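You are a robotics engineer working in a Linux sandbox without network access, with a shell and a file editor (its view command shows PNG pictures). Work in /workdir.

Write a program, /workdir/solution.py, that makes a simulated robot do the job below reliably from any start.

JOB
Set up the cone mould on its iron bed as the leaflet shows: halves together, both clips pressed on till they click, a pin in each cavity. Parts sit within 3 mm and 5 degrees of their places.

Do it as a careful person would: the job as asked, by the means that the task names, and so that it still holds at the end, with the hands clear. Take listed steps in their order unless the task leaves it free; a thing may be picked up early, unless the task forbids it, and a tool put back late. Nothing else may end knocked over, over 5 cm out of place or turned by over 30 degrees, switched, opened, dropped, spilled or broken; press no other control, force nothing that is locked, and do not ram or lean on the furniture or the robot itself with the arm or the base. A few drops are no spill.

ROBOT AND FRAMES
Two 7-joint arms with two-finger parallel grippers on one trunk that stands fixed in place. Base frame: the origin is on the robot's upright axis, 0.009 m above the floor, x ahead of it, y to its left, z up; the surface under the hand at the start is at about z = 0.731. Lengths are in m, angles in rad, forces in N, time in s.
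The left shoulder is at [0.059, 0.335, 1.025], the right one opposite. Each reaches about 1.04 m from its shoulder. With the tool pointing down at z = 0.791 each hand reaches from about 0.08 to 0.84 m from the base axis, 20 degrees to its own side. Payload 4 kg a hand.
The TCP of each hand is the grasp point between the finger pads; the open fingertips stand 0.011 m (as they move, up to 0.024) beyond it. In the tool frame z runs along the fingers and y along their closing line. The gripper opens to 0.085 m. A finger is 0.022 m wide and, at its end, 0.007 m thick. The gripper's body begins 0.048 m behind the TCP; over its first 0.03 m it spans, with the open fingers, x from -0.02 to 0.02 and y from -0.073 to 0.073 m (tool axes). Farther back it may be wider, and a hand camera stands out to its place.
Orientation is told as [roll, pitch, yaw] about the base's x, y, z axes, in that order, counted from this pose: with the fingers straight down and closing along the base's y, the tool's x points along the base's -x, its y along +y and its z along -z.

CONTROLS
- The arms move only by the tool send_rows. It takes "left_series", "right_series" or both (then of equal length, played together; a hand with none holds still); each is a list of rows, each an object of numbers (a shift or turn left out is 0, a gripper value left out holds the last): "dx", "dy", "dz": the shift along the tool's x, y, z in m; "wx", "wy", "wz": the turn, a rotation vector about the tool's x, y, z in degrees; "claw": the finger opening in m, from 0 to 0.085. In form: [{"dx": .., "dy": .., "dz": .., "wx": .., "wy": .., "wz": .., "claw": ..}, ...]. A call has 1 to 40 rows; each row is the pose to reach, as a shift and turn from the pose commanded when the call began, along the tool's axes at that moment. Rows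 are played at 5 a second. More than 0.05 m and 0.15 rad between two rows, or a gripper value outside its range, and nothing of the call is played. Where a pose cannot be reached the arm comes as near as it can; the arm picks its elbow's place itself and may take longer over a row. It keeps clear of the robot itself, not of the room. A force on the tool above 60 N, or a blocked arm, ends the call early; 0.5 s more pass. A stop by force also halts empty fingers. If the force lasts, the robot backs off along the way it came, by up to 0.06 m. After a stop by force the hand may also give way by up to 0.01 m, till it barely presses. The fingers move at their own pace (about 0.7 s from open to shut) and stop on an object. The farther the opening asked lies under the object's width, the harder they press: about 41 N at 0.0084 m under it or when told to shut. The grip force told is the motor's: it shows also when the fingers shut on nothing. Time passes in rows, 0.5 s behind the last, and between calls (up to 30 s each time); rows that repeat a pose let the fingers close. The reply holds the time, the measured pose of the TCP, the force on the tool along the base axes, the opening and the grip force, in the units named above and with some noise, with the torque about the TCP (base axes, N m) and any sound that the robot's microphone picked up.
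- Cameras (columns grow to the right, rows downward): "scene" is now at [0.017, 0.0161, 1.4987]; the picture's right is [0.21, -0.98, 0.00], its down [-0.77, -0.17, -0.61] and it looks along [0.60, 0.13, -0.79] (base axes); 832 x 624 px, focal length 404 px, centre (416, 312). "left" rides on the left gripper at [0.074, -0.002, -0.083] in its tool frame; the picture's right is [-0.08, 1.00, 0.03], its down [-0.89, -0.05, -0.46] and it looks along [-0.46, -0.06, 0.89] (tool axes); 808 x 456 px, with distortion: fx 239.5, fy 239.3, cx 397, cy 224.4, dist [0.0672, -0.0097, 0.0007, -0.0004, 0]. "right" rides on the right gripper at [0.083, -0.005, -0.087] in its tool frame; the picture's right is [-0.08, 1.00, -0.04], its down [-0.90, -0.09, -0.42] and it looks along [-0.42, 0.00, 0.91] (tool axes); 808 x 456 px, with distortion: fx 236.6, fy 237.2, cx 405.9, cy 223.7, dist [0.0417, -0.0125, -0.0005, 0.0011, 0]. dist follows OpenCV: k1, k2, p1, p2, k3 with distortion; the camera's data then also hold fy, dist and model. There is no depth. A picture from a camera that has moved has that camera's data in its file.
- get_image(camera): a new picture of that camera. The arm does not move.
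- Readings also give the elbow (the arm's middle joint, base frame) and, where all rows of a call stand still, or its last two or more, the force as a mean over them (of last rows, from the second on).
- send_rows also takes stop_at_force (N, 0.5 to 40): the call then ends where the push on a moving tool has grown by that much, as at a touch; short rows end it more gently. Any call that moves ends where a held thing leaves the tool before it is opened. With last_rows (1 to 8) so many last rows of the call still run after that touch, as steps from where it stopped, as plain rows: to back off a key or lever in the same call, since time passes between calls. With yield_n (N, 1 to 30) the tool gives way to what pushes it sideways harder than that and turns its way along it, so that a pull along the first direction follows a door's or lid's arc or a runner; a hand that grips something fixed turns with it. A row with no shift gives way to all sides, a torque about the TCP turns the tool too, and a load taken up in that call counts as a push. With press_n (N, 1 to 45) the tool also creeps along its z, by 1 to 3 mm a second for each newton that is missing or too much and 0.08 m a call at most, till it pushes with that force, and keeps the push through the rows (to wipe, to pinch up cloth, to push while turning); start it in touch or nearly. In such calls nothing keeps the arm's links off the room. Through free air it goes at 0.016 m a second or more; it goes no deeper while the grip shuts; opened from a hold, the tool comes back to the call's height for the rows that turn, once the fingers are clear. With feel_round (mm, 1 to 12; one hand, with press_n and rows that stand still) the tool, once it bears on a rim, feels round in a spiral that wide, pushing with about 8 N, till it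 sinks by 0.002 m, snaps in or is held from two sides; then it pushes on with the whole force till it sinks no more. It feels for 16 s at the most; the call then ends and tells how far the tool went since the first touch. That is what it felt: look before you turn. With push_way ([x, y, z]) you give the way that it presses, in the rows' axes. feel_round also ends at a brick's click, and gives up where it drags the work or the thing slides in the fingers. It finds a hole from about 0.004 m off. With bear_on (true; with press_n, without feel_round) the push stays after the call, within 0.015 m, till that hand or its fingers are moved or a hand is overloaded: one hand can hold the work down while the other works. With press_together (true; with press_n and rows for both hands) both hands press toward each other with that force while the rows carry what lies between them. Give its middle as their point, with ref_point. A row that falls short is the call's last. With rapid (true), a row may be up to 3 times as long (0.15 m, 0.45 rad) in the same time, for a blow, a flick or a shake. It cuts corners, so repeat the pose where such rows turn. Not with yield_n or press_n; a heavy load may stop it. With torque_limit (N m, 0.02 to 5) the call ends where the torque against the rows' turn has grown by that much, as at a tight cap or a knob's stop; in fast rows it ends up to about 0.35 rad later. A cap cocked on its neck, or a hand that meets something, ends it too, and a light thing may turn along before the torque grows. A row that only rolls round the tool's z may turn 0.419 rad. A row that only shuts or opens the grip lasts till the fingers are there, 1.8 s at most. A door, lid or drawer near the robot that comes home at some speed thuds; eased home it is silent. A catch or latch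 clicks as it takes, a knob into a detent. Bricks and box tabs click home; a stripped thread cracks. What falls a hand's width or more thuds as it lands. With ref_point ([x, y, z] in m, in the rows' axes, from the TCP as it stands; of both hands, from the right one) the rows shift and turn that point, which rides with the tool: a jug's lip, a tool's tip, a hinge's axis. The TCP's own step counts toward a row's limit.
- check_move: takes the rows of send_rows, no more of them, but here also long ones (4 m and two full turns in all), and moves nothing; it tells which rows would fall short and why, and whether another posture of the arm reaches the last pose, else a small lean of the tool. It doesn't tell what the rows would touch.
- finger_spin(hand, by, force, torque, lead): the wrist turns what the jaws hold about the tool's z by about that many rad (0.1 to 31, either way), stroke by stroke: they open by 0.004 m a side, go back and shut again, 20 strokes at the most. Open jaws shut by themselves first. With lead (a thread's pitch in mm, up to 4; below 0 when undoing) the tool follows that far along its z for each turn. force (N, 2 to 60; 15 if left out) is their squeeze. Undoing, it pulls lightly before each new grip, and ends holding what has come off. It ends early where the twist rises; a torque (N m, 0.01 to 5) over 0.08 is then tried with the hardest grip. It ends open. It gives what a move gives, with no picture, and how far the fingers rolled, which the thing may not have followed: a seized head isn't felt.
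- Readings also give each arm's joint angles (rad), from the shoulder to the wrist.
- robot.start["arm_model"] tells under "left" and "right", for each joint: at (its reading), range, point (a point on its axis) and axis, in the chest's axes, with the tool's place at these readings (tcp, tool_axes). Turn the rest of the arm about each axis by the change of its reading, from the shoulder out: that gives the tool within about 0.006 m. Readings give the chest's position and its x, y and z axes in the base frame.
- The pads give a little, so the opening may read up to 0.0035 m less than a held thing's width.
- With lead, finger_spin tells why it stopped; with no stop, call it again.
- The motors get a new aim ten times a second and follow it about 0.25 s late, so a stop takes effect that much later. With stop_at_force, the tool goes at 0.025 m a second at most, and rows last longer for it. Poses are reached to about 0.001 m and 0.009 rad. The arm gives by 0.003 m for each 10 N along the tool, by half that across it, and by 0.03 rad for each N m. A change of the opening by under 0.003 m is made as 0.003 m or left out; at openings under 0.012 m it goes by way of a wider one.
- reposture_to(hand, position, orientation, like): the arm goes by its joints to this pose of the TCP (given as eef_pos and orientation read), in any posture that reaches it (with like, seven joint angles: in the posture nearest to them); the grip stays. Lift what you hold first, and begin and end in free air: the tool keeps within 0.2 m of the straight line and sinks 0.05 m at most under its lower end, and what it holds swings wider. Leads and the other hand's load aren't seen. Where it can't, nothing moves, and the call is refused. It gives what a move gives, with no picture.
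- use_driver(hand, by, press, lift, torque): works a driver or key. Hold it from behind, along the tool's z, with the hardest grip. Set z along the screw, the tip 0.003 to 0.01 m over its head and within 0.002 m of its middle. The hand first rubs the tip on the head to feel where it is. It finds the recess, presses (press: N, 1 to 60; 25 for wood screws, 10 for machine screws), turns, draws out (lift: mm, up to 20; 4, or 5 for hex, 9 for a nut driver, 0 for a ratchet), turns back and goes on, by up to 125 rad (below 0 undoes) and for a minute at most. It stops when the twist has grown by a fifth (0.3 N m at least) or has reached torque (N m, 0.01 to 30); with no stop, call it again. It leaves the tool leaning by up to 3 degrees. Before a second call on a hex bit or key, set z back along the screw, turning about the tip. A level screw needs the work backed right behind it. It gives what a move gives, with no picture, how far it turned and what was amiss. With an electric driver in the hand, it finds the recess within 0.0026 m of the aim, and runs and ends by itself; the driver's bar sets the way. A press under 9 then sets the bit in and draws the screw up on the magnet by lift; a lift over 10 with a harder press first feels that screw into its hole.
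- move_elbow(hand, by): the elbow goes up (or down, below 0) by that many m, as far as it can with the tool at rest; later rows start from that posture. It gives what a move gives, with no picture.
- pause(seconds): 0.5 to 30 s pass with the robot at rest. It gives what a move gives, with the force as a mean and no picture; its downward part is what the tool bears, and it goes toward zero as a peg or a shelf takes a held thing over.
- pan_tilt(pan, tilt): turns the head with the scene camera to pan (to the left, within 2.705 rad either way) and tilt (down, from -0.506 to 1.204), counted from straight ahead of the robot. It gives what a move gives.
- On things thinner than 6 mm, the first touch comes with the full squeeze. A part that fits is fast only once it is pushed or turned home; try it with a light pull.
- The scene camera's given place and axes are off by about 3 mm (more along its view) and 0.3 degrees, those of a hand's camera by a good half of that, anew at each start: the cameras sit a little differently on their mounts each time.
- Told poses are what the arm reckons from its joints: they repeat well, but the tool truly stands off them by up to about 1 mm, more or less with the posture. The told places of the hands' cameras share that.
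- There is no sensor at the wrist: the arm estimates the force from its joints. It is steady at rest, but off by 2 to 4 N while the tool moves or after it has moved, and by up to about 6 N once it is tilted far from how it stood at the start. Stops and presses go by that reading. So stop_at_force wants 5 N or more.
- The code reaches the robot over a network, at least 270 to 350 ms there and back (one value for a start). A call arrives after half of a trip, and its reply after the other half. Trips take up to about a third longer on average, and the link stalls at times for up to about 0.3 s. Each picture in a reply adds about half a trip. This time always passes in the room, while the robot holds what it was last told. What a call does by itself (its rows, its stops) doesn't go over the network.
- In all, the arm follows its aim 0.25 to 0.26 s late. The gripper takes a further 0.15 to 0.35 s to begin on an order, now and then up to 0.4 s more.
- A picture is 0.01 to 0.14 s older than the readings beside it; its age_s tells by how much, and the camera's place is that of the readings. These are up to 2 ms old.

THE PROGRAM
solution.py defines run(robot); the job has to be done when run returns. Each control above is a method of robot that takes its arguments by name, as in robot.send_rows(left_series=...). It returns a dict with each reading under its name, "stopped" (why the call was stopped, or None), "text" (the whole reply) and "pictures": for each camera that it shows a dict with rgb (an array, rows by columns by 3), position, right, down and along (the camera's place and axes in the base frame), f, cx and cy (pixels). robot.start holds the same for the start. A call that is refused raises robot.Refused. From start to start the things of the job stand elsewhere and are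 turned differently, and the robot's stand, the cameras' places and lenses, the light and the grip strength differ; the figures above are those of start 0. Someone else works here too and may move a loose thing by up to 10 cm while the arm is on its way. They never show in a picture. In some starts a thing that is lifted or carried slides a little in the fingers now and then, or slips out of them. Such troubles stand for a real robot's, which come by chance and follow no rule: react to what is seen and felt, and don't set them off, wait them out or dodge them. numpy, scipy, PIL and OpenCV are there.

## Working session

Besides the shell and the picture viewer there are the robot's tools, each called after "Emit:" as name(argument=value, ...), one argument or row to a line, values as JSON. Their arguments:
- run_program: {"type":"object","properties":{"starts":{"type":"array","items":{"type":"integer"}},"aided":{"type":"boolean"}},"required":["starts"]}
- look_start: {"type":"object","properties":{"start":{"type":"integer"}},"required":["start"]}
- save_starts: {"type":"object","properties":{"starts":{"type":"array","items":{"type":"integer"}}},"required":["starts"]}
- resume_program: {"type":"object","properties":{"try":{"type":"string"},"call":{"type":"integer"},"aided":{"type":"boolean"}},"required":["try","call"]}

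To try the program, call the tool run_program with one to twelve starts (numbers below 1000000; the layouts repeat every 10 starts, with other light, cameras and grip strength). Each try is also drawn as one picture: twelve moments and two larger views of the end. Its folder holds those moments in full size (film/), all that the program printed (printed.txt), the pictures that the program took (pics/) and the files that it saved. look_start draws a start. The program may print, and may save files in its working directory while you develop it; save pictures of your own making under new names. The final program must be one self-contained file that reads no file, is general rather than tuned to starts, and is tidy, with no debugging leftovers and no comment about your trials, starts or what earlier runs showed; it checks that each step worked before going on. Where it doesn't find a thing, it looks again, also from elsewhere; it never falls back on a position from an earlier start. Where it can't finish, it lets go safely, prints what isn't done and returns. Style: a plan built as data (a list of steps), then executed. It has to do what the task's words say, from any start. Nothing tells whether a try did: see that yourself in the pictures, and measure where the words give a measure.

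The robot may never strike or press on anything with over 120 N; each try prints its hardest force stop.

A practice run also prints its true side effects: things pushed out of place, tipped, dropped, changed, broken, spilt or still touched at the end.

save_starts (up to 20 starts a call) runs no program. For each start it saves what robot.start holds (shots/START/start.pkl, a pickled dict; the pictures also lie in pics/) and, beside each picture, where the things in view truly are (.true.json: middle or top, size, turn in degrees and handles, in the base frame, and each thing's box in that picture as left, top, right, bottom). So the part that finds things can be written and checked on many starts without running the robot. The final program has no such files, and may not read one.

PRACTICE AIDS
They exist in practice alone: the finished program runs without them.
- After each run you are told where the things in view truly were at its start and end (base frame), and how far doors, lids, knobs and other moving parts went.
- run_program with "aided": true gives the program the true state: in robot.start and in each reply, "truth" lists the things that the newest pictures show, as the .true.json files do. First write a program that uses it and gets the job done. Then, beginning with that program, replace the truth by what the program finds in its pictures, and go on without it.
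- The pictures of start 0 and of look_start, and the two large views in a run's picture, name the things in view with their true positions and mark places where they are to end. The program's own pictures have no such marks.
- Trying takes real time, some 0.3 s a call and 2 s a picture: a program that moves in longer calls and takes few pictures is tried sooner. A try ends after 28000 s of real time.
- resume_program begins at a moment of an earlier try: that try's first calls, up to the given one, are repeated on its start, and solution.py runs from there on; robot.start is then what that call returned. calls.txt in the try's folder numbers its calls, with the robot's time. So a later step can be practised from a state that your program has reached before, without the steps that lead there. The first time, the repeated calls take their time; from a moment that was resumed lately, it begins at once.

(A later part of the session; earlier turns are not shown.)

```bash
cd /workdir && wc -l src/*.py && cat src/00_head.py src/10_shapes.py src/20_vision.py
```

```text
   109 src/00_head.py
   202 src/10_shapes.py
   246 src/20_vision.py
   197 src/30_arm.py
   344 src/40_bench.py
   216 src/50_space.py
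   173 src/60_grips.py
   337 src/70_fitter.py
   265 src/80_job.py
  2089 total
"""Set up the cone mould on its iron bed: dark half, pale half, two clips, four pins.

The parts are found by matching their shapes to pictures, grips and arm postures are chosen against
a height map of the bench, and the job is a list of steps, each with a check that it has worked.
Lengths are in metres, poses are 4 x 4 matrices in the base frame, turns are in degrees.
"""
import copy
import itertools
from collections import Counter
from collections.abc import Callable
from dataclasses import dataclass, field, replace
from functools import cached_property, partial

import cv2
import numpy as np
from scipy import ndimage
from scipy.spatial import ConvexHull, cKDTree
from scipy.spatial.transform import Rotation

MM = 0.001
HANDS = ("left", "right")
X, Y, Z = np.eye(3)
WIDE_OPEN = 0.085


class Setback(Exception):
    """A step did not go as planned; it may be tried again after a new look."""


class NoWay(Setback):
    """An arm cannot get to a posture; nothing has moved."""


# ---------------------------------------------------------------------------------------------
# Poses
# ---------------------------------------------------------------------------------------------

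def norm(v):
    return np.linalg.norm(v, axis=-1)


def unit(v):
    return np.asarray(v) / np.maximum(norm(v), 1e-12)[..., None]


def frame(position=(0, 0, 0), axes=np.eye(3)):
    pose = np.eye(4)
    pose[:3, :3], pose[:3, 3] = axes, position
    return pose


def shift(x=0.0, y=0.0, z=0.0):
    return frame((x, y, z))


def turn(axis, degrees):
    return frame(axes=cv2.Rodrigues(unit(axis) * np.radians(degrees))[0])


def nudge(six):
    """The pose made of a shift and a rotation vector."""
    return frame(six[:3], cv2.Rodrigues(np.array(six[3:6], float))[0])


def nudges(sixes):
    poses = np.tile(np.eye(4), (len(sixes), 1, 1))
    poses[:, :3, 3], poses[:, :3, :3] = sixes[:, :3], Rotation.from_rotvec(sixes[:, 3:6]).as_matrix()
    return poses


def enlarge(factor):
    return frame(axes=factor * np.eye(3))


def inverse(pose):
    return np.linalg.inv(pose)


def about(point, motion):
    """The motion, carried out about a point instead of the origin."""
    return frame(point) @ motion @ frame(-np.asarray(point))


def apply(pose, points):
    return np.asarray(points) @ pose[:3, :3].T + pose[:3, 3]


def apply_each(poses, points):
    return np.asarray(points) @ poses[:, :3, :3].transpose(0, 2, 1) + poses[:, None, :3, 3]


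def heading(v):
    return np.degrees(np.arctan2(v[1], v[0]))


def angle(a, b):
    return np.degrees(np.arccos(np.clip(unit(a) @ unit(b), -1, 1)))


def rotvec(axes):
    return Rotation.from_matrix(axes).as_rotvec()


def blend(a, b, share):
    """The pose that lies this share of the way from a to b."""
    step = inverse(a) @ b
    return a @ nudge(share * np.r_[step[:3, 3], rotvec(step[:3, :3])])


# ---------------------------------------------------------------------------------------------
# Shapes. Sizes are in mm for a kit of nominal size; each part's z points up once it is mounted,
# and its x runs along the mould. The bed's y points at its back fence, from the parting plane.
# ---------------------------------------------------------------------------------------------

HALF_LENGTH, HALF_THICK, HALF_HEIGHT = 170.0, 20.0, 46.0
CAVITIES = (-46.5, -15.5, 15.5, 46.5)
CLIP_SEATS = (-74.0, 74.0)
CLIP_SPAN, CLIP_BACK, PIN_HANDLE = 45.0, 2.4, 15.4
PLATE, RAIL, FENCE = 10.0, 19.3, 21.5


def box(xs, ys, zs):
    return np.array(list(itertools.product(xs, ys, zs)), float)


def ring(radius, z, count=24):
    a = np.linspace(0, 2 * np.pi, count, endpoint=False)
    return np.c_[radius * np.cos(a), radius * np.sin(a), np.full(count, z)]


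def level(outline, z):
    return np.c_[outline, np.full(len(outline), z)]


def prism(outline, z0, z1):
    return np.vstack([level(outline, z0), level(outline, z1)])


def chain(points):
    return list(zip(points[:-1], points[1:]))


def loop(points):
    return list(zip(points, np.roll(points, -1, axis=0)))


def prism_edges(outline, z0, z1):
    low, high = level(outline, z0), level(outline, z1)
    return loop(low) + loop(high) + list(zip(low, high))


def mirrored(outline):
    return [(-x, y) for x, y in reversed(outline)]


def spread(edges, spacing):
    """Evenly spaced points on the edges, and the edge's direction at each."""
    edges = np.asarray(edges).reshape(-1, 2, 3)
    along = edges[:, 1] - edges[:, 0]
    ends = np.cumsum(norm(along))
    stations = np.arange(spacing / 2, ends[-1], spacing)
    which = np.searchsorted(ends, stations)
    ways = unit(along[which])
    return edges[which, 1] - ways * (ends[which] - stations)[:, None], ways


class Shape:
    """A solid made of convex pieces, with the edges that show in a picture.

    A round solid has no fixed edges: the outlines of its pieces are used."""

    def __init__(self, pieces, edges=None, size=1.0):
        self.pieces = [np.asarray(piece, float) * size * MM for piece in pieces]
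        self.edges = None if edges is None else np.asarray(edges, float) * size * MM
        self.faces = [np.unique(ConvexHull(piece).equations.round(7), axis=0) for piece in self.pieces]
        self.corners = np.vstack(self.pieces)
        self.middle = (self.corners.min(0) + self.corners.max(0)) / 2
        self.radius = norm(self.corners - self.middle).max()

    def hides(self, points, eye, grow=-0.2 * MM):
        """Whether the solid lies between each point and the eye."""
        hidden = np.zeros(len(points), bool)
        for faces in self.faces:
            height = points @ faces[:, :3].T + faces[:, 3] - grow
            rate = (eye - points) @ faces[:, :3].T
            crossing = -height / np.where(np.abs(rate) < 1e-12, 1e-12, rate)
            enter = np.where(rate <= -1e-12, crossing, 0).max(1)
            leave = np.where(rate > -1e-12, crossing, 1).min(1)
            hidden |= np.maximum(enter, 0) < leave
        return hidden

    def outline(self, eye):
        way = unit(self.middle - eye)
        across = np.linalg.svd(way[None])[2][1:]
        edges = []
        for piece in self.pieces:
            flat = (piece - eye) @ across.T / ((piece - eye) @ way)[:, None]
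            edges += loop(piece[cv2.convexHull(flat.astype(np.float32), returnPoints=False)[:, 0]])
        return edges

    def seen_edges(self, eye, spacing):
        points, ways = spread(self.outline(eye) if self.edges is None else self.edges, spacing)
        shown = ~self.hides(points, eye)
        return points[shown], ways[shown]

    @cached_property
    def skin(self):
        """Points all over the solid."""
        edges = [edge for piece in self.pieces for face in ConvexHull(piece).simplices for edge in loop(piece[face])]
        points = np.vstack([self.corners, spread(edges, 4 * MM)[0]])
        return points[np.unique(np.rint(points / (2.5 * MM)), axis=0, return_index=True)[1]]

    def depth(self, points):
        """About how far the points lie outside the solid; below zero inside."""
        return np.min([(points @ faces[:, :3].T + faces[:, 3]).max(-1) for faces in self.faces], axis=0)


def half_shape(size, dowels):
    end, side, top = HALF_LENGTH / 2, HALF_THICK / 2, HALF_HEIGHT
    arc = np.linspace(np.pi, 0, 9)

    def rim(radius, z):
        notches = [(x + radius * np.cos(a), radius * np.sin(a) - side) for x in CAVITIES for a in arc]
        return level([(end, -side), (end, side), (-end, side), (-end, -side)] + notches, z)

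    upper, lower = rim(11.0, top), rim(3.5, 0)
    uprights = [0, 1, 2, 3] + [4 + len(arc) * i + j for i in range(4) for j in (0, len(arc) - 1)]
    edges = loop(upper) + loop(lower) + [(lower[i], upper[i]) for i in uprights]
    pieces = [box((-end, end), (-side, side), (0, top))]
    if dowels:
        pieces += [box((x - 2.7, x + 2.7), (-side - 8.5, -side), (20.3, 25.7)) for x in CLIP_SEATS]
    return Shape(pieces, edges, size)


def clip_shape(size):
    inner, outer, back, knee, foot = 20.4, 22.4, CLIP_BACK, -23.7, -30.0
    leg = [(outer, back), (outer, knee), (inner, knee), (inner, back)]
    flare = [(outer, knee), (25.8, foot), (23.7, foot), (inner, knee)]
    bridge = [(outer, back), (outer, 0), (-outer, 0), (-outer, back)]
    side = [(outer, back)] + flare + [(inner, 0)]
    order = [2, 0, 1]
    pieces = [prism(o, -8, 8)[:, order] for o in (bridge, leg, flare, mirrored(leg), mirrored(flare))]
    return Shape(pieces, np.array(prism_edges(side + mirrored(side), -8, 8))[..., order], size)


def pin_shape(size):
    profiles = [[(6.2, 27.2), (6.2, 26.9)], [(6.2, 26.9), (7.2, 25), (6.7, 3.3)], [(12.6, 3.3), (12.6, 0)],
                [(10.3, 0), (9.1, -3.7)], [(2.3, -3.7), (1.5, -40), (0.4, -43.7)]]
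    return Shape([np.vstack([ring(r, z) for r, z in profile]) for profile in profiles], None, size)


def bed_shape(size):
    base = [(98.8, -61.7), (98.8, 31.6), (-98.8, 31.6), (-98.8, -61.7)]
    rail = [(86.2, 30.4), (97, 30.4), (97, -46), (89.6, -46), (86.2, -32.6), (86.2, 20.3)]
    ear = [(98.8, -12), (121.6, -12), (121.6, 11.4), (98.8, 11.4)]
    pieces = [prism(base, 0, PLATE), box((-86.2, 86.2), (20.3, 30.1), (PLATE - 1, FENCE))]
    edges = prism_edges(base, 0, PLATE)
    edges += [((-86.2, y, z), (86.2, y, z)) for y, z in ((20.3, PLATE), (20.3, FENCE), (30.1, FENCE))]
    for rail_side, ear_side in ((rail, ear), (mirrored(rail), mirrored(ear))):
        pieces += [prism(rail_side, PLATE - 1, RAIL), prism(ear_side, 0, 3.8)]
        edges += chain(level(rail_side, PLATE)) + chain(level(rail_side, RAIL)) + chain(level(ear_side, 3.8))
    return Shape(pieces, edges, size)


def rack_shape(size):
    end = 76.5 / size
    outline = [(17, -end), (17, end), (-17, end), (-17, -end)]
    return Shape([prism(outline, 0, 46), box((-10, 10), (-end - 20, end + 20), (0, 6))], prism_edges(outline, 0, 46), size)


def leaflet_face(across, up):
    """Points on the leaflet's leaning front, which stands on the x axis."""
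    return np.array([(x, 0.34 * v, 0.94 * v) for x in across for v in up])


def leaflet_shape(size):
    front = leaflet_face((-200, 200), (0, 268))[[0, 1, 3, 2]]
    return Shape([np.vstack([front, box((-200, 200), (183,), (0,))])], loop(front), size)


def fingertip(opening):
    """How far the fingertips stand beyond the TCP; they swing on a link as the jaws close."""
    return np.sqrt(0.0575 ** 2 - (opening / 2 - 0.0057) ** 2) - 0.033


def pad_shape(opening):
    """The two finger pads in the tool frame, with their straight edges."""
    tip, gap = fingertip(opening) / MM, opening / 2 / MM + 0.2
    root, pieces, edges = tip - 37.4, [], []
    for side in (1, -1):
        face, seam, back = side * gap, side * (gap + 1.55), side * (gap + 6.7)
        pieces.append(box((-11, 11), (face, back), (root, tip)))
        edges += [((x, y, tip - 5), (x, y, root + 2)) for x, y in ((-11, face), (11, seam), (11, back))]
        edges += [((-6, face, tip), (6, face, tip)), ((11, seam, root), (11, back, root)),
                  ((-11, face, root), (-11, face + 2 * side, root))]
    return Shape(pieces, edges)


def hand_boxes(opening):
    """Boxes (low corner, high corner) around fingers, links and palm, in the tool frame."""
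    tip, gap = fingertip(opening) / MM, opening / 2 / MM
    finger = [((-11, gap, tip - 38), (11, gap + 7.5, tip)),
              ((-8, gap + 7, tip - 40), (8, gap + 13, tip - 10)),
              ((-20, gap + 1, tip - 54), (20, gap + 15, tip - 38)),
              ((-14, gap + 7, tip - 62), (14, gap + 32, tip - 42)),
              ((-20, min(gap, 8 + gap / 3), -95), (20, 52 + gap / 2, tip - 54))]
    other = [((low[0], -high[1], low[2]), (high[0], -low[1], high[2])) for low, high in finger]
    palm = [((-31, -40, -95), (31, 40, -63)), ((-38, -42, -142), (38, 42, -90))]
    return np.array(finger + other + palm) * MM


# ---------------------------------------------------------------------------------------------
# Pictures
# ---------------------------------------------------------------------------------------------

def sample(image, pixels, outside=0.0):
    """The image's values at these (column, row) places; pixels has two leading dimensions."""
    pixels = np.asarray(pixels, np.float32)
    return cv2.remap(image, pixels[..., 0], pixels[..., 1], cv2.INTER_LINEAR,
                     borderMode=cv2.BORDER_CONSTANT, borderValue=outside)


def ramp(value, low, high):
    return np.clip((value - low) / (high - low), 0, 1)


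def told_pose(picture):
    axes = np.array([picture["right"], picture["down"], picture["along"]], float).T
    return frame(picture["position"], Rotation.from_matrix(axes).as_matrix())


class View:
    """A picture with its camera, and a mask of what the robot's own body leaves open."""

    def __init__(self, camera, picture, fix=np.eye(4)):
        self.camera = camera
        self.told = told_pose(picture)
        self.pose = self.told @ fix
        self.image = cv2.GaussianBlur(np.asarray(picture["rgb"], np.float32), (0, 0), 0.6)
        self.focal = np.array([picture["f"], picture.get("fy", picture["f"])])
        self.centre = np.array([picture["cx"], picture["cy"]]) - 0.5
        self.dist = np.array(picture.get("dist", np.zeros(5)), float)
        r = np.arange(0, 1.7, 0.02)
        slope = 1 + 3 * self.dist[0] * r ** 2 + 5 * self.dist[1] * r ** 4
        self.rim = r[np.cumprod(slope > 0.6) > 0].max()
        self.open = np.zeros(self.image.shape[:2], np.uint8)
        self.open[4:-4, 4:-4] = 1
        self.tints = {}

    @property
    def eye(self):
        return self.pose[:3, 3]

    def pixels(self, local, clamp=False):
        """Pixels of points in the camera's frame. What the lens does not cover goes far outside,
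        or with clamp only just outside."""
        flat = local[..., :2] / np.maximum(local[..., 2:], 1e-4)
        x, y = flat[..., 0], flat[..., 1]
        full = x * x + y * y
        inside = full < self.rim ** 2
        r2 = np.minimum(full, self.rim ** 2)
        k1, k2, p1, p2, k3 = self.dist
        gain = 1 + r2 * (k1 + r2 * (k2 + r2 * k3))
        bent = np.stack([x * gain + inside * (2 * p1 * x * y + p2 * (r2 + 2 * x * x)),
                         y * gain + inside * (p1 * (r2 + 2 * y * y) + 2 * p2 * x * y)], -1)
        pixels = bent * self.focal + self.centre
        return np.clip(pixels, -2e4, 2e4) if clamp else np.where(inside[..., None], pixels, -1e3)

    def project(self, points, clamp=False):
        return self.pixels(apply(inverse(self.pose), points), clamp)

    def shows(self, pixels):
        height, width = self.open.shape
        spot = np.rint(pixels).astype(int)
        return self.open[np.clip(spot[..., 1], 0, height - 1), np.clip(spot[..., 0], 0, width - 1)] > 0

    def blank(self, mask, corners, margin):
        """Clear the mask where a convex solid shows."""
        local = apply(inverse(self.pose), corners)
        local = local[local[:, 2] > 0.004]
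        if len(local) >= 3:
            hull = cv2.convexHull(np.rint(self.pixels(local, clamp=True)).astype(np.int32))
            cv2.fillConvexPoly(mask, hull, 0)
            cv2.polylines(mask, [hull], True, 0, 2 * margin + 1)

    def learn_tints(self, bench_points):
        """Rate each pixel from 0 to 1 for each material, by its colour against the bare bench."""
        pixels = self.project(bench_points)
        pixels = pixels[self.shows(pixels)]
        colours = sample(self.image, pixels[None])[0] if len(pixels) > 30 else self.image[::9, ::9].reshape(-1, 3)
        warmth = np.log((colours[:, 0] + 8) / (colours[:, 2] + 8))
        bench = np.median(colours[warmth <= np.percentile(warmth, 25) + 0.15], axis=0)
        red, green, blue = cv2.split(np.log((self.image + 8) / (bench + 8)))
        light, reddish, yellowish = (red + green + blue) / 3, red - green, green - blue
        hue, warm = np.degrees(np.arctan2(yellowish, reddish)), red - blue
        self.tints = {
            "red": ramp(reddish, 0.12, 0.35) * ramp(hue, 32, 20),
            "wood": ramp(warm, 0.15, 0.35) * ramp(hue, 8, 20) * ramp(hue, 95, 82),
            "brass": ramp(warm, 0.2, 0.5) * ramp(hue, 45, 58) * ramp(hue, 100, 88),
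            "black": ramp(light, -0.25, -0.75) * ramp(np.hypot(reddish, yellowish), 0.4, 0.25),
            "other": np.maximum(ramp(np.abs(light), 0.2, 0.5), ramp(np.hypot(reddish, yellowish), 0.12, 0.3)),
            "green": green,
            "paper": ramp(light + 1.5 * np.minimum(warm, 0.15), 0.0, 0.5) * ramp(warm, 0.45, 0.3),
        }

    @cached_property
    def slopes(self):
        """Edge strength, capped, as a vector at twice the angle of the edge's normal."""
        smooth = cv2.GaussianBlur(np.log(self.image + 12), (0, 0), 0.7)
        doubled = (((cv2.Sobel(smooth, cv2.CV_32F, 1, 0) + 1j * cv2.Sobel(smooth, cv2.CV_32F, 0, 1)) / 8) ** 2).mean(2)
        doubled /= np.abs(doubled) + 0.05 ** 2
        return cv2.GaussianBlur(np.dstack([doubled.real, doubled.imag]).astype(np.float32), (0, 0), 0.7)

    def nearest_edges(self, pixels, normals, reach):
        """For each pixel, how far along its normal the best edge lies, and how strong that is."""
        steps = np.arange(-reach - 1, reach + 1.01, 0.5)
        line = pixels[:, None] + steps[:, None] * normals[:, None]
        beside = 1.2 * normals[:, None, ::-1] * (1, -1)
        profile = sum(sample(self.image, line + k * beside) for k in (-1, 0, 1)) / 3
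        slope = norm(profile[:, 2:] - profile[:, :-2])
        before, peak, after, steps = slope[:, :-2], slope[:, 1:-1], slope[:, 2:], steps[2:-2]
        merit = np.where((peak >= before) & (peak > after), peak, 0)
        rows, best = np.arange(len(pixels)), (merit * np.exp(-2 * (steps / reach) ** 2)).argmax(1)
        a, b, c = before[rows, best], peak[rows, best], after[rows, best]
        return steps[best] + 0.25 * np.clip((c - a) / np.maximum(2 * b - a - c, 1e-6), -1, 1), merit[rows, best]


@dataclass
class Match:
    """Points on a shape's edges, paired with edges in one picture."""
    points: np.ndarray
    normals: np.ndarray
    found: np.ndarray
    offsets: np.ndarray
    weights: np.ndarray


def match_edges(shape, view, in_camera, reach, screens=()):
    """Pair the shape's visible edges with the picture's. screens are solids that may hide it."""
    eye = inverse(in_camera)[:3, 3]
    spacing = 3 * norm(eye - shape.middle) / view.focal[0]
    points, ways = shape.seen_edges(eye, spacing)
    pixels = view.pixels(apply(in_camera, points))
    along = view.pixels(apply(in_camera, points + 0.1 * spacing * ways)) - pixels
    keep = view.shows(pixels) & (norm(along) > 0.06) & (norm(along) < 5)
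    for solid, pose in screens:
        local = inverse(pose) @ view.pose
        keep[keep] = ~solid.hides(apply(local @ in_camera, points[keep]), local[:3, 3], 0.7 * MM)
    points, pixels, normals = points[keep], pixels[keep], unit(along[keep])[:, ::-1] * (1, -1)
    if not keep.any():
        return Match(points, normals, pixels, np.zeros(0), np.zeros(0))
    offsets, strength = view.nearest_edges(pixels, normals, reach)
    return Match(points, normals, pixels + offsets[:, None] * normals, offsets, np.clip((strength - 3) / 12, 0, 1))


@dataclass
class Fit:
    values: np.ndarray
    support: float
    count: int
    doubt: np.ndarray


def fit_edges(sights, leeway, reaches=(5, 4, 3, 2.5, 2)):
    """Find the values that lay model edges on picture edges.

    Each sight is (shape, view, place, screens), where place(values) is the shape's pose in that
    camera's frame. leeway tells how far from zero each value may be expected to lie."""
    leeway = np.asarray(leeway, float)
    scaled, identity = np.zeros(len(leeway)), np.eye(len(leeway))
    for reach in reaches:
        slopes, misses, weights = [], [], []
        for shape, view, place, screens in sights:
            pose = place(scaled * leeway)
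            match = match_edges(shape, view, pose, reach, screens)
            poses = np.array([pose] + [place((scaled + 1e-3 * step) * leeway) for step in identity])
            miss = ((match.found - view.pixels(apply_each(poses, match.points), True)) * match.normals).sum(-1)
            slopes.append((miss[0] - miss[1:]).T / 1e-3)
            misses.append(miss[0])
            weights.append(match.weights)
        slope, miss, weight = np.vstack(slopes), np.concatenate(misses), np.concatenate(weights)
        step = np.zeros(len(leeway))
        for width in (0.6 * reach, 0.4 * reach, 0.25 * reach):
            trust = weight / (1 + ((miss - slope @ step) / width) ** 2) ** 1.5
            firmness = slope.T @ (slope * trust[:, None]) + identity
            step = np.linalg.solve(firmness, slope.T @ (trust * miss) - scaled)
        scaled = scaled + step
    agreement = np.minimum(2 * weight, 1) * np.exp(-((miss - slope @ step) / 0.9) ** 2)
    return Fit(scaled * leeway, agreement.sum() / max(len(miss), 1), len(miss),
               np.sqrt(np.diag(inverse(firmness))) * leeway)


NO_EVIDENCE = 0.35


class Evidence:
    """The materials seen in several views. If wary, it leaves out what known things may account for."""

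    def __init__(self, views, known=(), wary=True):
        self.views, self.known, self.wary, self.maps = list(views), list(known), wary, {}

    def tint_map(self, view, tint):
        if (view, tint) not in self.maps:
            clear, unlike = np.ones_like(view.open), view.open.copy()
            for thing in self.known:
                for piece in thing.shape.pieces:
                    mask = unlike if self.wary and tint in (*thing.kind.mimics, "other") else clear
                    corners = apply(thing.pose, piece)
                    view.blank(mask, np.vstack([corners, (corners + np.roll(corners, 1, 0)) / 2]), 2)
            values = view.tints[tint] - np.float32(NO_EVIDENCE)
            telling = ((unlike > 0) & ((clear > 0) | (values > 0))).astype(np.float32)
            self.maps[view, tint] = cv2.merge([values * telling, telling])
        return self.maps[view, tint]

    def at(self, tint, points):
        """From -0.5 (something else) to 1 (this material in every view) for points of shape (n, m, 3)."""
        total = sum(sample(self.tint_map(view, tint), view.project(points)) for view in self.views)
        return total[..., 0] / (total[..., 1] + 0.1 * len(self.views)) / (1 - NO_EVIDENCE)

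    def merit(self, probes, poses):
        return sum(weight * self.at(tint, apply_each(poses, points)).mean(1) for tint, weight, points in probes)


def search(merit, spans, tries=1200, kept=16, rounds=7):
    """Good sets of values within plus or minus their spans, best first."""
    chance = np.random.default_rng(0)
    values = chance.uniform(-1, 1, (tries, len(spans)))
    values[0] = 0
    values = values[np.argsort(-merit(values * spans))[:kept]]
    for scatter in np.geomspace(0.2, 0.015, rounds):
        brood = values[:, None] + scatter * chance.normal(size=(kept, 24, len(spans))) * chance.random((kept, 24, len(spans)))
        brood[:, 0] = values
        brood = np.clip(brood, -1.1, 1.1)
        merits = merit(brood.reshape(-1, len(spans)) * spans).reshape(kept, -1)
        values = brood[np.arange(kept), merits.argmax(1)]
    order = np.argsort(-merits.max(1))
    return values[order] * spans, merits.max(1)[order]


def camera_fix(views, mount):
    """How a hand's camera is off its told mount, from where the wide open pads show in its views."""
    view, pads = copy.copy(views[0]), pad_shape(WIDE_OPEN)
    view.image, view.open = np.mean([each.image for each in views], axis=0), np.ones_like(view.open)
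    points, ways = pads.seen_edges(mount[:3, 3], MM)
    points, ways = apply(inverse(mount), points), ways @ mount[:3, :3]
    normals = unit(view.pixels(points + MM * ways) - view.pixels(points))[:, ::-1] * (1, -1)
    grey = cv2.GaussianBlur(np.log(view.image.mean(2) + 8), (0, 0), 1.0)
    slopes = cv2.merge([cv2.Sobel(grey, cv2.CV_32F, 1, 0), cv2.Sobel(grey, cv2.CV_32F, 0, 1)])

    def merit(shifts):
        return np.sqrt(np.abs((sample(slopes, view.pixels(points - shifts[:, None])) * normals).sum(-1))).mean(1)

    rough = frame(search(merit, np.full(3, 6 * MM), tries=5000)[0][0])
    fit = fit_edges([(pads, view, lambda v: inverse(mount @ rough @ nudge(v)), ())], [MM] * 3 + [0.001] * 3, (2.5, 2, 1.5))
    return rough @ nudge(fit.values)
```

```bash
cd /workdir && cat src/70_fitter.py
```

```text
# ---------------------------------------------------------------------------------------------
# Looking around and handling parts
# ---------------------------------------------------------------------------------------------

@dataclass(frozen=True)
class Seat:
    """Where a part belongs on the bed, in mm for a kit of nominal size, and the yaws that it may have."""
    part: str
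    place: tuple
    yaws: tuple

    def poses(self, bench):
        """The poses that are right for the part; clips and pins go by where the mould was last seen."""
        place = np.multiply(self.place, bench.size * MM)
        if "half" not in self.part and PALE in bench.mounted:
            place[:2] += PALE.misfit(bench.mounted[PALE], bench)[0][:2]
        return np.array([bench.bed.pose @ frame(place) @ turn(Z, yaw) for yaw in self.yaws])

    def filled(self, bench):
        return Thing(bench.kinds[self.part], self.poses(bench)[0], resting=False)

    def misfit(self, thing, bench):
        """How far a thing is from this seat along the bed's axes, and by how many degrees it is turned."""
        poses = self.poses(bench)
        axes = [2] if self.part == "pin" else [0, 1, 2]
        turned = min(max(angle(pose[:3, i], thing.pose[:3, i]) for i in axes) for pose in poses)
        return (thing.pose[:3, 3] - poses[0][:3, 3]) @ bench.bed.pose[:3, :3], turned


PARTING = 0.3
DARK = Seat("dark half", (0, PARTING + HALF_THICK / 2, PLATE), (0,))
PALE = Seat("pale half", (0, PARTING - HALF_THICK / 2, PLATE), (180,))
CLIPS = [Seat("clip", (x, PARTING, PLATE + HALF_HEIGHT), (0, 180)) for x in CLIP_SEATS]
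PINS = [Seat("pin", (x, PARTING, PLATE + HALF_HEIGHT), tuple(range(0, 360, 15))) for x in CAVITIES]
SEATS = [DARK, PALE, *CLIPS, *PINS]

# How far from its seat a part can still be brought home without being lifted: shifts, then turns in rad.
SLACK = {"dark half": np.array([5 * MM, 55 * MM, 1 * MM, 0.01, 0.01, 0.15]),
         "pale half": np.array([5 * MM, 25 * MM, 1 * MM, 0.01, 0.01, 0.15]),
         "clip": np.array([12 * MM, 3 * MM, 10 * MM, 0.03, 0.25, 0.05]),
         "pin": np.array([9 * MM, 9 * MM, 6 * MM, 0.25, 0.25, 0.001])}

LOOKOUTS = {"left": [(0.45, 0.28), (0.74, 0.30), (0.68, 0.03)], "right": [(0.48, -0.38), (0.72, -0.25), (0.42, -0.06)]}
ASIDES = [(0, 0), (0.04, -0.07), (-0.04, -0.03), (0.06, -0.02), (0, -0.11)]
TOUCH = 8.0
AWKWARD = 4.0


def apart(a, b):
    """Distance and degrees between two poses."""
    step = inverse(a) @ b
    return np.array([norm(step[:3, 3]), np.degrees(norm(rotvec(step[:3, :3])))])


def cheapest(options):
    return min(options, key=lambda option: option.cost, default=None)


class Fitter:
    """Keeps track of the bench and moves parts about on it, with one hand at a time."""

    def __init__(self, robot):
        self.body = Body(robot)
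        self.pilot = Pilot(self.body)
        self.bench, self.hand, self.clear_height = None, HANDS[0], 0.0
        self.transfer, self.load, self.width = None, None, 0.0
        self.asides, self.failed_grips = itertools.cycle(ASIDES), []
        self.has_room, self.fast, self.untouched = False, set(), False

    @property
    def tool(self):
        return self.body.pose(self.hand)

    def space(self, *without):
        return Space(self.bench, self.bench.things(*without))

    # Looking

    def look(self):
        return self.bench.tint(self.body.look(self.hand))

    def overview(self):
        """Pictures of the whole bench, each time from somewhat other places. Begins and ends parked."""
        views, aside = [self.body.look("scene")], next(self.asides)
        for hand, spots in LOOKOUTS.items():
            for x, y in np.add(spots, aside):
                self.body.glide(hand, tool_pose(x, y, 1.04, 180, 25), stride=0.045, opening=WIDE_OPEN)
                views.append(self.body.look(hand))
            self.body.glide(hand, PARKED[hand], stride=0.045)
        return views

    def survey(self):
        """Find the fixed things, correct the cameras' mounts on the way, and find the parts."""
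        body = self.body
        for hand in HANDS:
            body.swing(hand, self.pilot.parked[hand])
        views = self.overview()
        for hand in HANDS:
            body.fixes[hand] = camera_fix([view for view in views if view.camera == hand], body.mounts[hand])
        for view in views:
            view.pose = view.told @ body.fixes[view.camera]
        pose, size, quality = find_bed(views, bench_height(views))
        if quality < GOOD_ENOUGH:
            raise Setback("the bed is not to be seen")
        pivots = {hand: inverse(body.mounts[hand])[:3, 3] for hand in HANDS} | {"scene": np.zeros(3)}
        pose, size, swivels = agree_on_bed(views, pose, size, pivots)
        body.fixes = {camera: body.fixes[camera] @ swivel for camera, swivel in swivels.items()}
        bench = self.bench = Bench(pose, size)
        for view in views:
            view.pose = view.told @ body.fixes[view.camera]
        bench.find_bounds(views[0])
        bench.fixed.append(find_leaflet([bench.tint(view) for view in views], pose))
        bench.fixed += bench.find(bench.kinds["rack"], 1, [bench.tint(view) for view in views], bench.fixed)
        self.take_stock(views)

    def take_stock(self, views):
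        """Find the parts for all seats that are still empty."""
        bench = self.bench
        bench.loose, wanted = [], [seat.part for seat in SEATS if seat not in bench.mounted]
        names = [name for name in wanted if "half" in name]
        halves = bench.find(bench.kinds["pale half"], len(names), views, bench.things()) if names else []
        halves.sort(key=lambda half: bench.lightness(half, views))
        bench.loose = [replace(half, kind=bench.kinds[name]) for half, name in zip(halves[::-1], names[::-1])]
        for name in ("clip", "pin"):
            if name in wanted:
                bench.loose += bench.find(bench.kinds[name], wanted.count(name), views, bench.things())
        bench.find_clutter(views)

    def track(self, thing, views, span=0.012):
        """The thing as these views show it, near where it was last seen."""
        spans = (span, span, 0, 0, 0, 25 * span) if thing.resting else (span, span, 2 * MM, 0.1, 0.1, 25 * span)
        leeway = RESTING if thing.resting else FREE * (1, 1, 0.3, 0.6, 0.6, 1)
        return hunt(thing, Evidence(views, self.bench.things(thing)), spans, leeway, twins=False)

    def inspect(self, seat, views):
        """See whether a part is at its seat or just short of it, and note where exactly."""
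        bench, slack = self.bench, SLACK[seat.part]
        guess = bench.mounted.pop(seat, seat.filled(bench))
        evidence = Evidence(views, bench.things(), wary=seat.part != "pin")
        seen = hunt(guess, evidence, slack, np.minimum(slack / 2, FREE), bench.bed.pose[:3, :3], twins=False)
        off, turned = seat.misfit(seen, bench)
        print("inspect", seat.part, "q%.2f" % seen.quality, (off / MM).round(1), "%.1f" % turned)  # DEV
        if seen.quality > GOOD_ENOUGH and (np.abs(off) < slack[:3] + MM).all() and turned < np.degrees(slack[3:].max()) + 2:
            bench.mounted[seat] = seen

    # Moving

    def park(self, hand):
        if np.abs(self.body.joints(hand) - self.pilot.parked[hand]).max() > 0.3:
            self.pilot.travel(hand, self.pilot.parked[hand], self.space())

    def go_above(self, hand, joints):
        """Bring a hand to a posture, with the other one out of the way."""
        self.park(other_hand(hand))
        self.hand, self.clear_height = hand, 0.0
        load = apply(self.load.pose, self.load.shape.skin[::3]) if self.load else np.zeros((0, 3))
        self.pilot.travel(hand, joints, self.space(), load)
        self.clear_height = self.tool[2, 3]
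        if not self.load and self.body.opening(hand) < WIDE_OPEN - 4 * MM:
            self.body.jaws(hand, WIDE_OPEN)

    def reach(self, tools, opening, *touched):
        """Bring an empty hand above the handiest of the tool poses, earlier ones first, and return that pose."""
        tools, space, options = np.array(tools), self.space(*touched), []
        for hand in HANDS:
            costs, joints = approaches(self.pilot, hand, tools, np.full(len(tools), opening), space)
            costs += 0.4 * np.abs(joints - self.body.joints(hand)).max(-1) + np.linspace(0, 2, len(tools))[:, None]
            best = np.unravel_index(costs.argmin(), costs.shape)
            options.append((costs[best], hand, joints[best], tools[best[0]]))
        cost, hand, joints, tool = min(options, key=lambda option: option[0])
        if not np.isfinite(cost):
            raise NoWay("neither hand can get there")
        self.go_above(hand, joints)
        return tool

    def move(self, *goals, **options):
        stopped = self.body.glide(self.hand, *goals, **options)
        if stopped:
            raise Setback(f"the hand was stopped: {stopped}")

    def feel(self, goal, force=TOUCH, **options):
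        """Move slowly toward a pose until something is touched; tells whether that happened."""
        self.untouched = False
        stopped = self.body.glide(self.hand, goal, stop_at_force=force, **options)
        if self.load and not self.holds():
            raise Setback(f"the {self.load.kind.name} slipped out of the fingers")
        return bool(stopped)

    def line_up(self, goal, **options):
        """Move to a pose in free air. Returns the correction that further aims on this line need."""
        self.move(goal, **options)
        if (apart(goal, self.tool) > (4 * MM, 3)).any():
            raise Setback("the hand fell short of its aim")
        return goal @ inverse(self.tool)

    def lift(self):
        """Go straight up to the height at which the hand came."""
        for _ in range(3):
            rise = self.clear_height - self.tool[2, 3]
            if rise > 4 * MM:
                self.move(shift(z=rise) @ self.body.aims[self.hand], stride=0.015)

    # Handling

    def holds(self):
        return abs(self.body.opening(self.hand) - self.width) < min(3 * MM, self.width / 2)

    def pick_up(self, transfer):
        thing, grip = transfer.thing, transfer.grip
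        self.transfer = transfer
        self.go_above(transfer.hand, transfer.above_thing)
        seen = self.track(thing, [self.look()])
        goal = seen.pose @ grip.tool
        print("seen", thing.kind.name, "q%.2f" % seen.quality, (apart(goal, thing.pose @ grip.tool) / (MM, 1)).round(1))  # DEV
        if seen.quality < GOOD_ENOUGH or (apart(goal, thing.pose @ grip.tool) > (7 * MM, 10)).any():
            raise Setback(f"the {thing.kind.name} is no longer where it was")
        lag = self.line_up(shift(z=0.035) @ goal, opening=grip.opening, stride=0.01, dwell=3)
        self.move(lag @ goal, stop_at_force=TOUCH)
        self.width = self.body.jaws(self.hand, grip.site.width - 0.011)
        if abs(self.width - grip.site.width) > min(3 * MM, 0.7 * grip.site.width):
            self.body.jaws(self.hand, grip.opening)
            raise Setback(f"the jaws missed the {thing.kind.name}")
        self.bench.loose.remove(thing)
        self.load = Thing(thing.kind, grip.held, resting=False)
        self.lift()

    def check_load(self, view):
        """See whether the load has slid in the fingers, and if it clearly has, where to."""
        tool = self.tool
        fingers = Shape([box(*corners.T / MM) for corners in hand_boxes(self.width + 3 * MM)[:10]])
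        view.open[4:-4, 4:-4] = 1
        evidence = Evidence([view], [Thing(Kind("fingers", fingers), tool)])
        guess, leeway = replace(self.load, pose=tool @ self.load.pose), np.array([MM, 0.5 * MM, MM, 0.01, 0.02, 0.01])
        still = refine(guess, evidence, leeway * 0.7, tool[:3, :3], (3, 2.5, 2))
        slid = max((polish(guess, evidence, leeway * (far, 1, far, 1, 2 * far, 1), tool[:3, :3]) for far in (4, 10)),
                   key=lambda thing: thing.quality)
        print("load", *("q%.2f %s %.1f" % (t.quality, ((t.place - guess.place) @ tool[:3, :3] / MM).round(1), apart(guess.pose, t.pose)[1]) for t in (still, slid)))  # DEV
        if slid.quality > still.quality + 0.15:
            self.load = replace(slid, pose=inverse(tool) @ slid.pose)

    def carry(self, transfer):
        """Pick a thing up and hold it above its goal."""
        print("CARRY", describe(transfer))  # DEV
        self.pick_up(transfer)
        self.go_above(transfer.hand, transfer.above_goal)
        self.check_load(self.look())

    def holding_at(self, pose):
        return pose @ inverse(self.load.pose)

    def lower(self, goal, start=0.03):
        """Set the load down on a pose from a height above it. Returns how far above it it came to rest."""
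        lag = self.line_up(self.holding_at(shift(z=start) @ goal), stride=0.01)
        if not self.feel(lag @ self.holding_at(shift(z=3 * MM) @ goal)):
            self.feel(lag @ self.holding_at(shift(z=-MM) @ goal), stride=MM)
        return (self.tool @ self.load.pose - goal)[2, 3]

    def let_go(self, wider=5 * MM):
        """Open the jaws a little, lift them clear, and return the thing as it was left."""
        left = replace(self.load, pose=self.tool @ self.load.pose)
        self.body.jaws(self.hand, self.width + wider)
        self.load = self.transfer = None
        self.lift()
        self.body.jaws(self.hand, WIDE_OPEN)
        return left

    def options(self, thing, goals=None, obstacles=()):
        """Ways to mount a thing at one of the goals or, with no goals, to move it to a handier place."""
        space = Space(self.bench, [*self.bench.things(thing), *obstacles])
        choices = [grip for grip in grips(thing, space) if grip.site.mounts or goals is None]
        for grip in choices:
            grip.cost += 2 * sum((apart(thing.pose @ grip.tool, failed) < (0.012, 25)).all() for failed in self.failed_grips)
        goals, costs = handy_places(thing, space) if goals is None else (goals, np.zeros(len(goals)))
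        return transfers(self.pilot, thing, choices, goals, costs, space)

    def shift_aside(self, transfer):
        """Put a thing down somewhere else, and see where it has come to rest."""
        self.carry(transfer)
        self.lower(transfer.goal)
        self.let_go(0.015)
        seen = self.track(Thing(transfer.thing.kind, transfer.goal), [self.look()], 0.02)
        print("left q%.2f" % seen.quality, (apart(seen.pose, transfer.goal) / (MM, 1)).round(1))  # DEV
        if seen.quality < GOOD_ENOUGH:
            raise Setback(f"the {seen.kind.name} did not stay where it was put")
        self.bench.loose.append(seen)

    def fetch(self, part, goals):
        """Hold a part above one of the goals and return that goal. What lies awkwardly is moved first."""
        for detours in range(5):
            loose = self.bench.loose
            things = [thing for thing in loose if thing.kind.name == part]
            if not things:
                raise Setback(f"no loose {part} is to be seen")
            things = [thing for thing in things if not thing.resting] or things
            direct = cheapest(option for thing in things for option in self.options(thing, goals))
            detour = None
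            if not direct or (direct.cost > AWKWARD and not detours):
                neighbours = [other for other in loose if min(other.depth(thing.place) for thing in things) < 0.08]
                detour = (cheapest(option for thing in things for option in self.options(thing))
                          or cheapest(option for thing in neighbours if thing not in things for option in self.options(thing)))
            if direct and (not detour or direct.cost < detour.cost + 2):
                self.carry(direct)
                return direct.goal
            if not detour:
                break
            self.shift_aside(detour)
        raise Setback(f"neither hand can take the {part} as it lies")

    def stand_back(self):
        """Put back what the hand still holds, and take both hands out of the way."""
        if self.transfer:
            self.failed_grips.append(self.transfer.thing.pose @ self.transfer.grip.tool)
        if self.load and self.holds():
            try:
                self.lift()
                self.go_above(self.hand, self.transfer.above_thing)
                self.lower(self.transfer.thing.pose)
            except Setback:
                if self.holds():
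                    self.body.glide(self.hand, shift(z=self.bench.z - self.tool[2, 3]) @ self.body.aims[self.hand], stop_at_force=TOUCH)
                    self.clear_height = self.tool[2, 3] + HOVER
            self.let_go(0.01)
        self.load = self.transfer = None
        self.lift()
        for hand in (self.hand, other_hand(self.hand)):
            self.park(hand)

    def look_again(self, *seats):
        """Look at the whole bench anew: at the mounted parts, at these seats, and for the loose parts."""
        views = [self.bench.tint(view) for view in self.overview()]
        self.bench.loose = []
        for seat in SEATS:
            if seat in self.bench.mounted or seat in seats:
                self.inspect(seat, views)
        self.take_stock(views)
```

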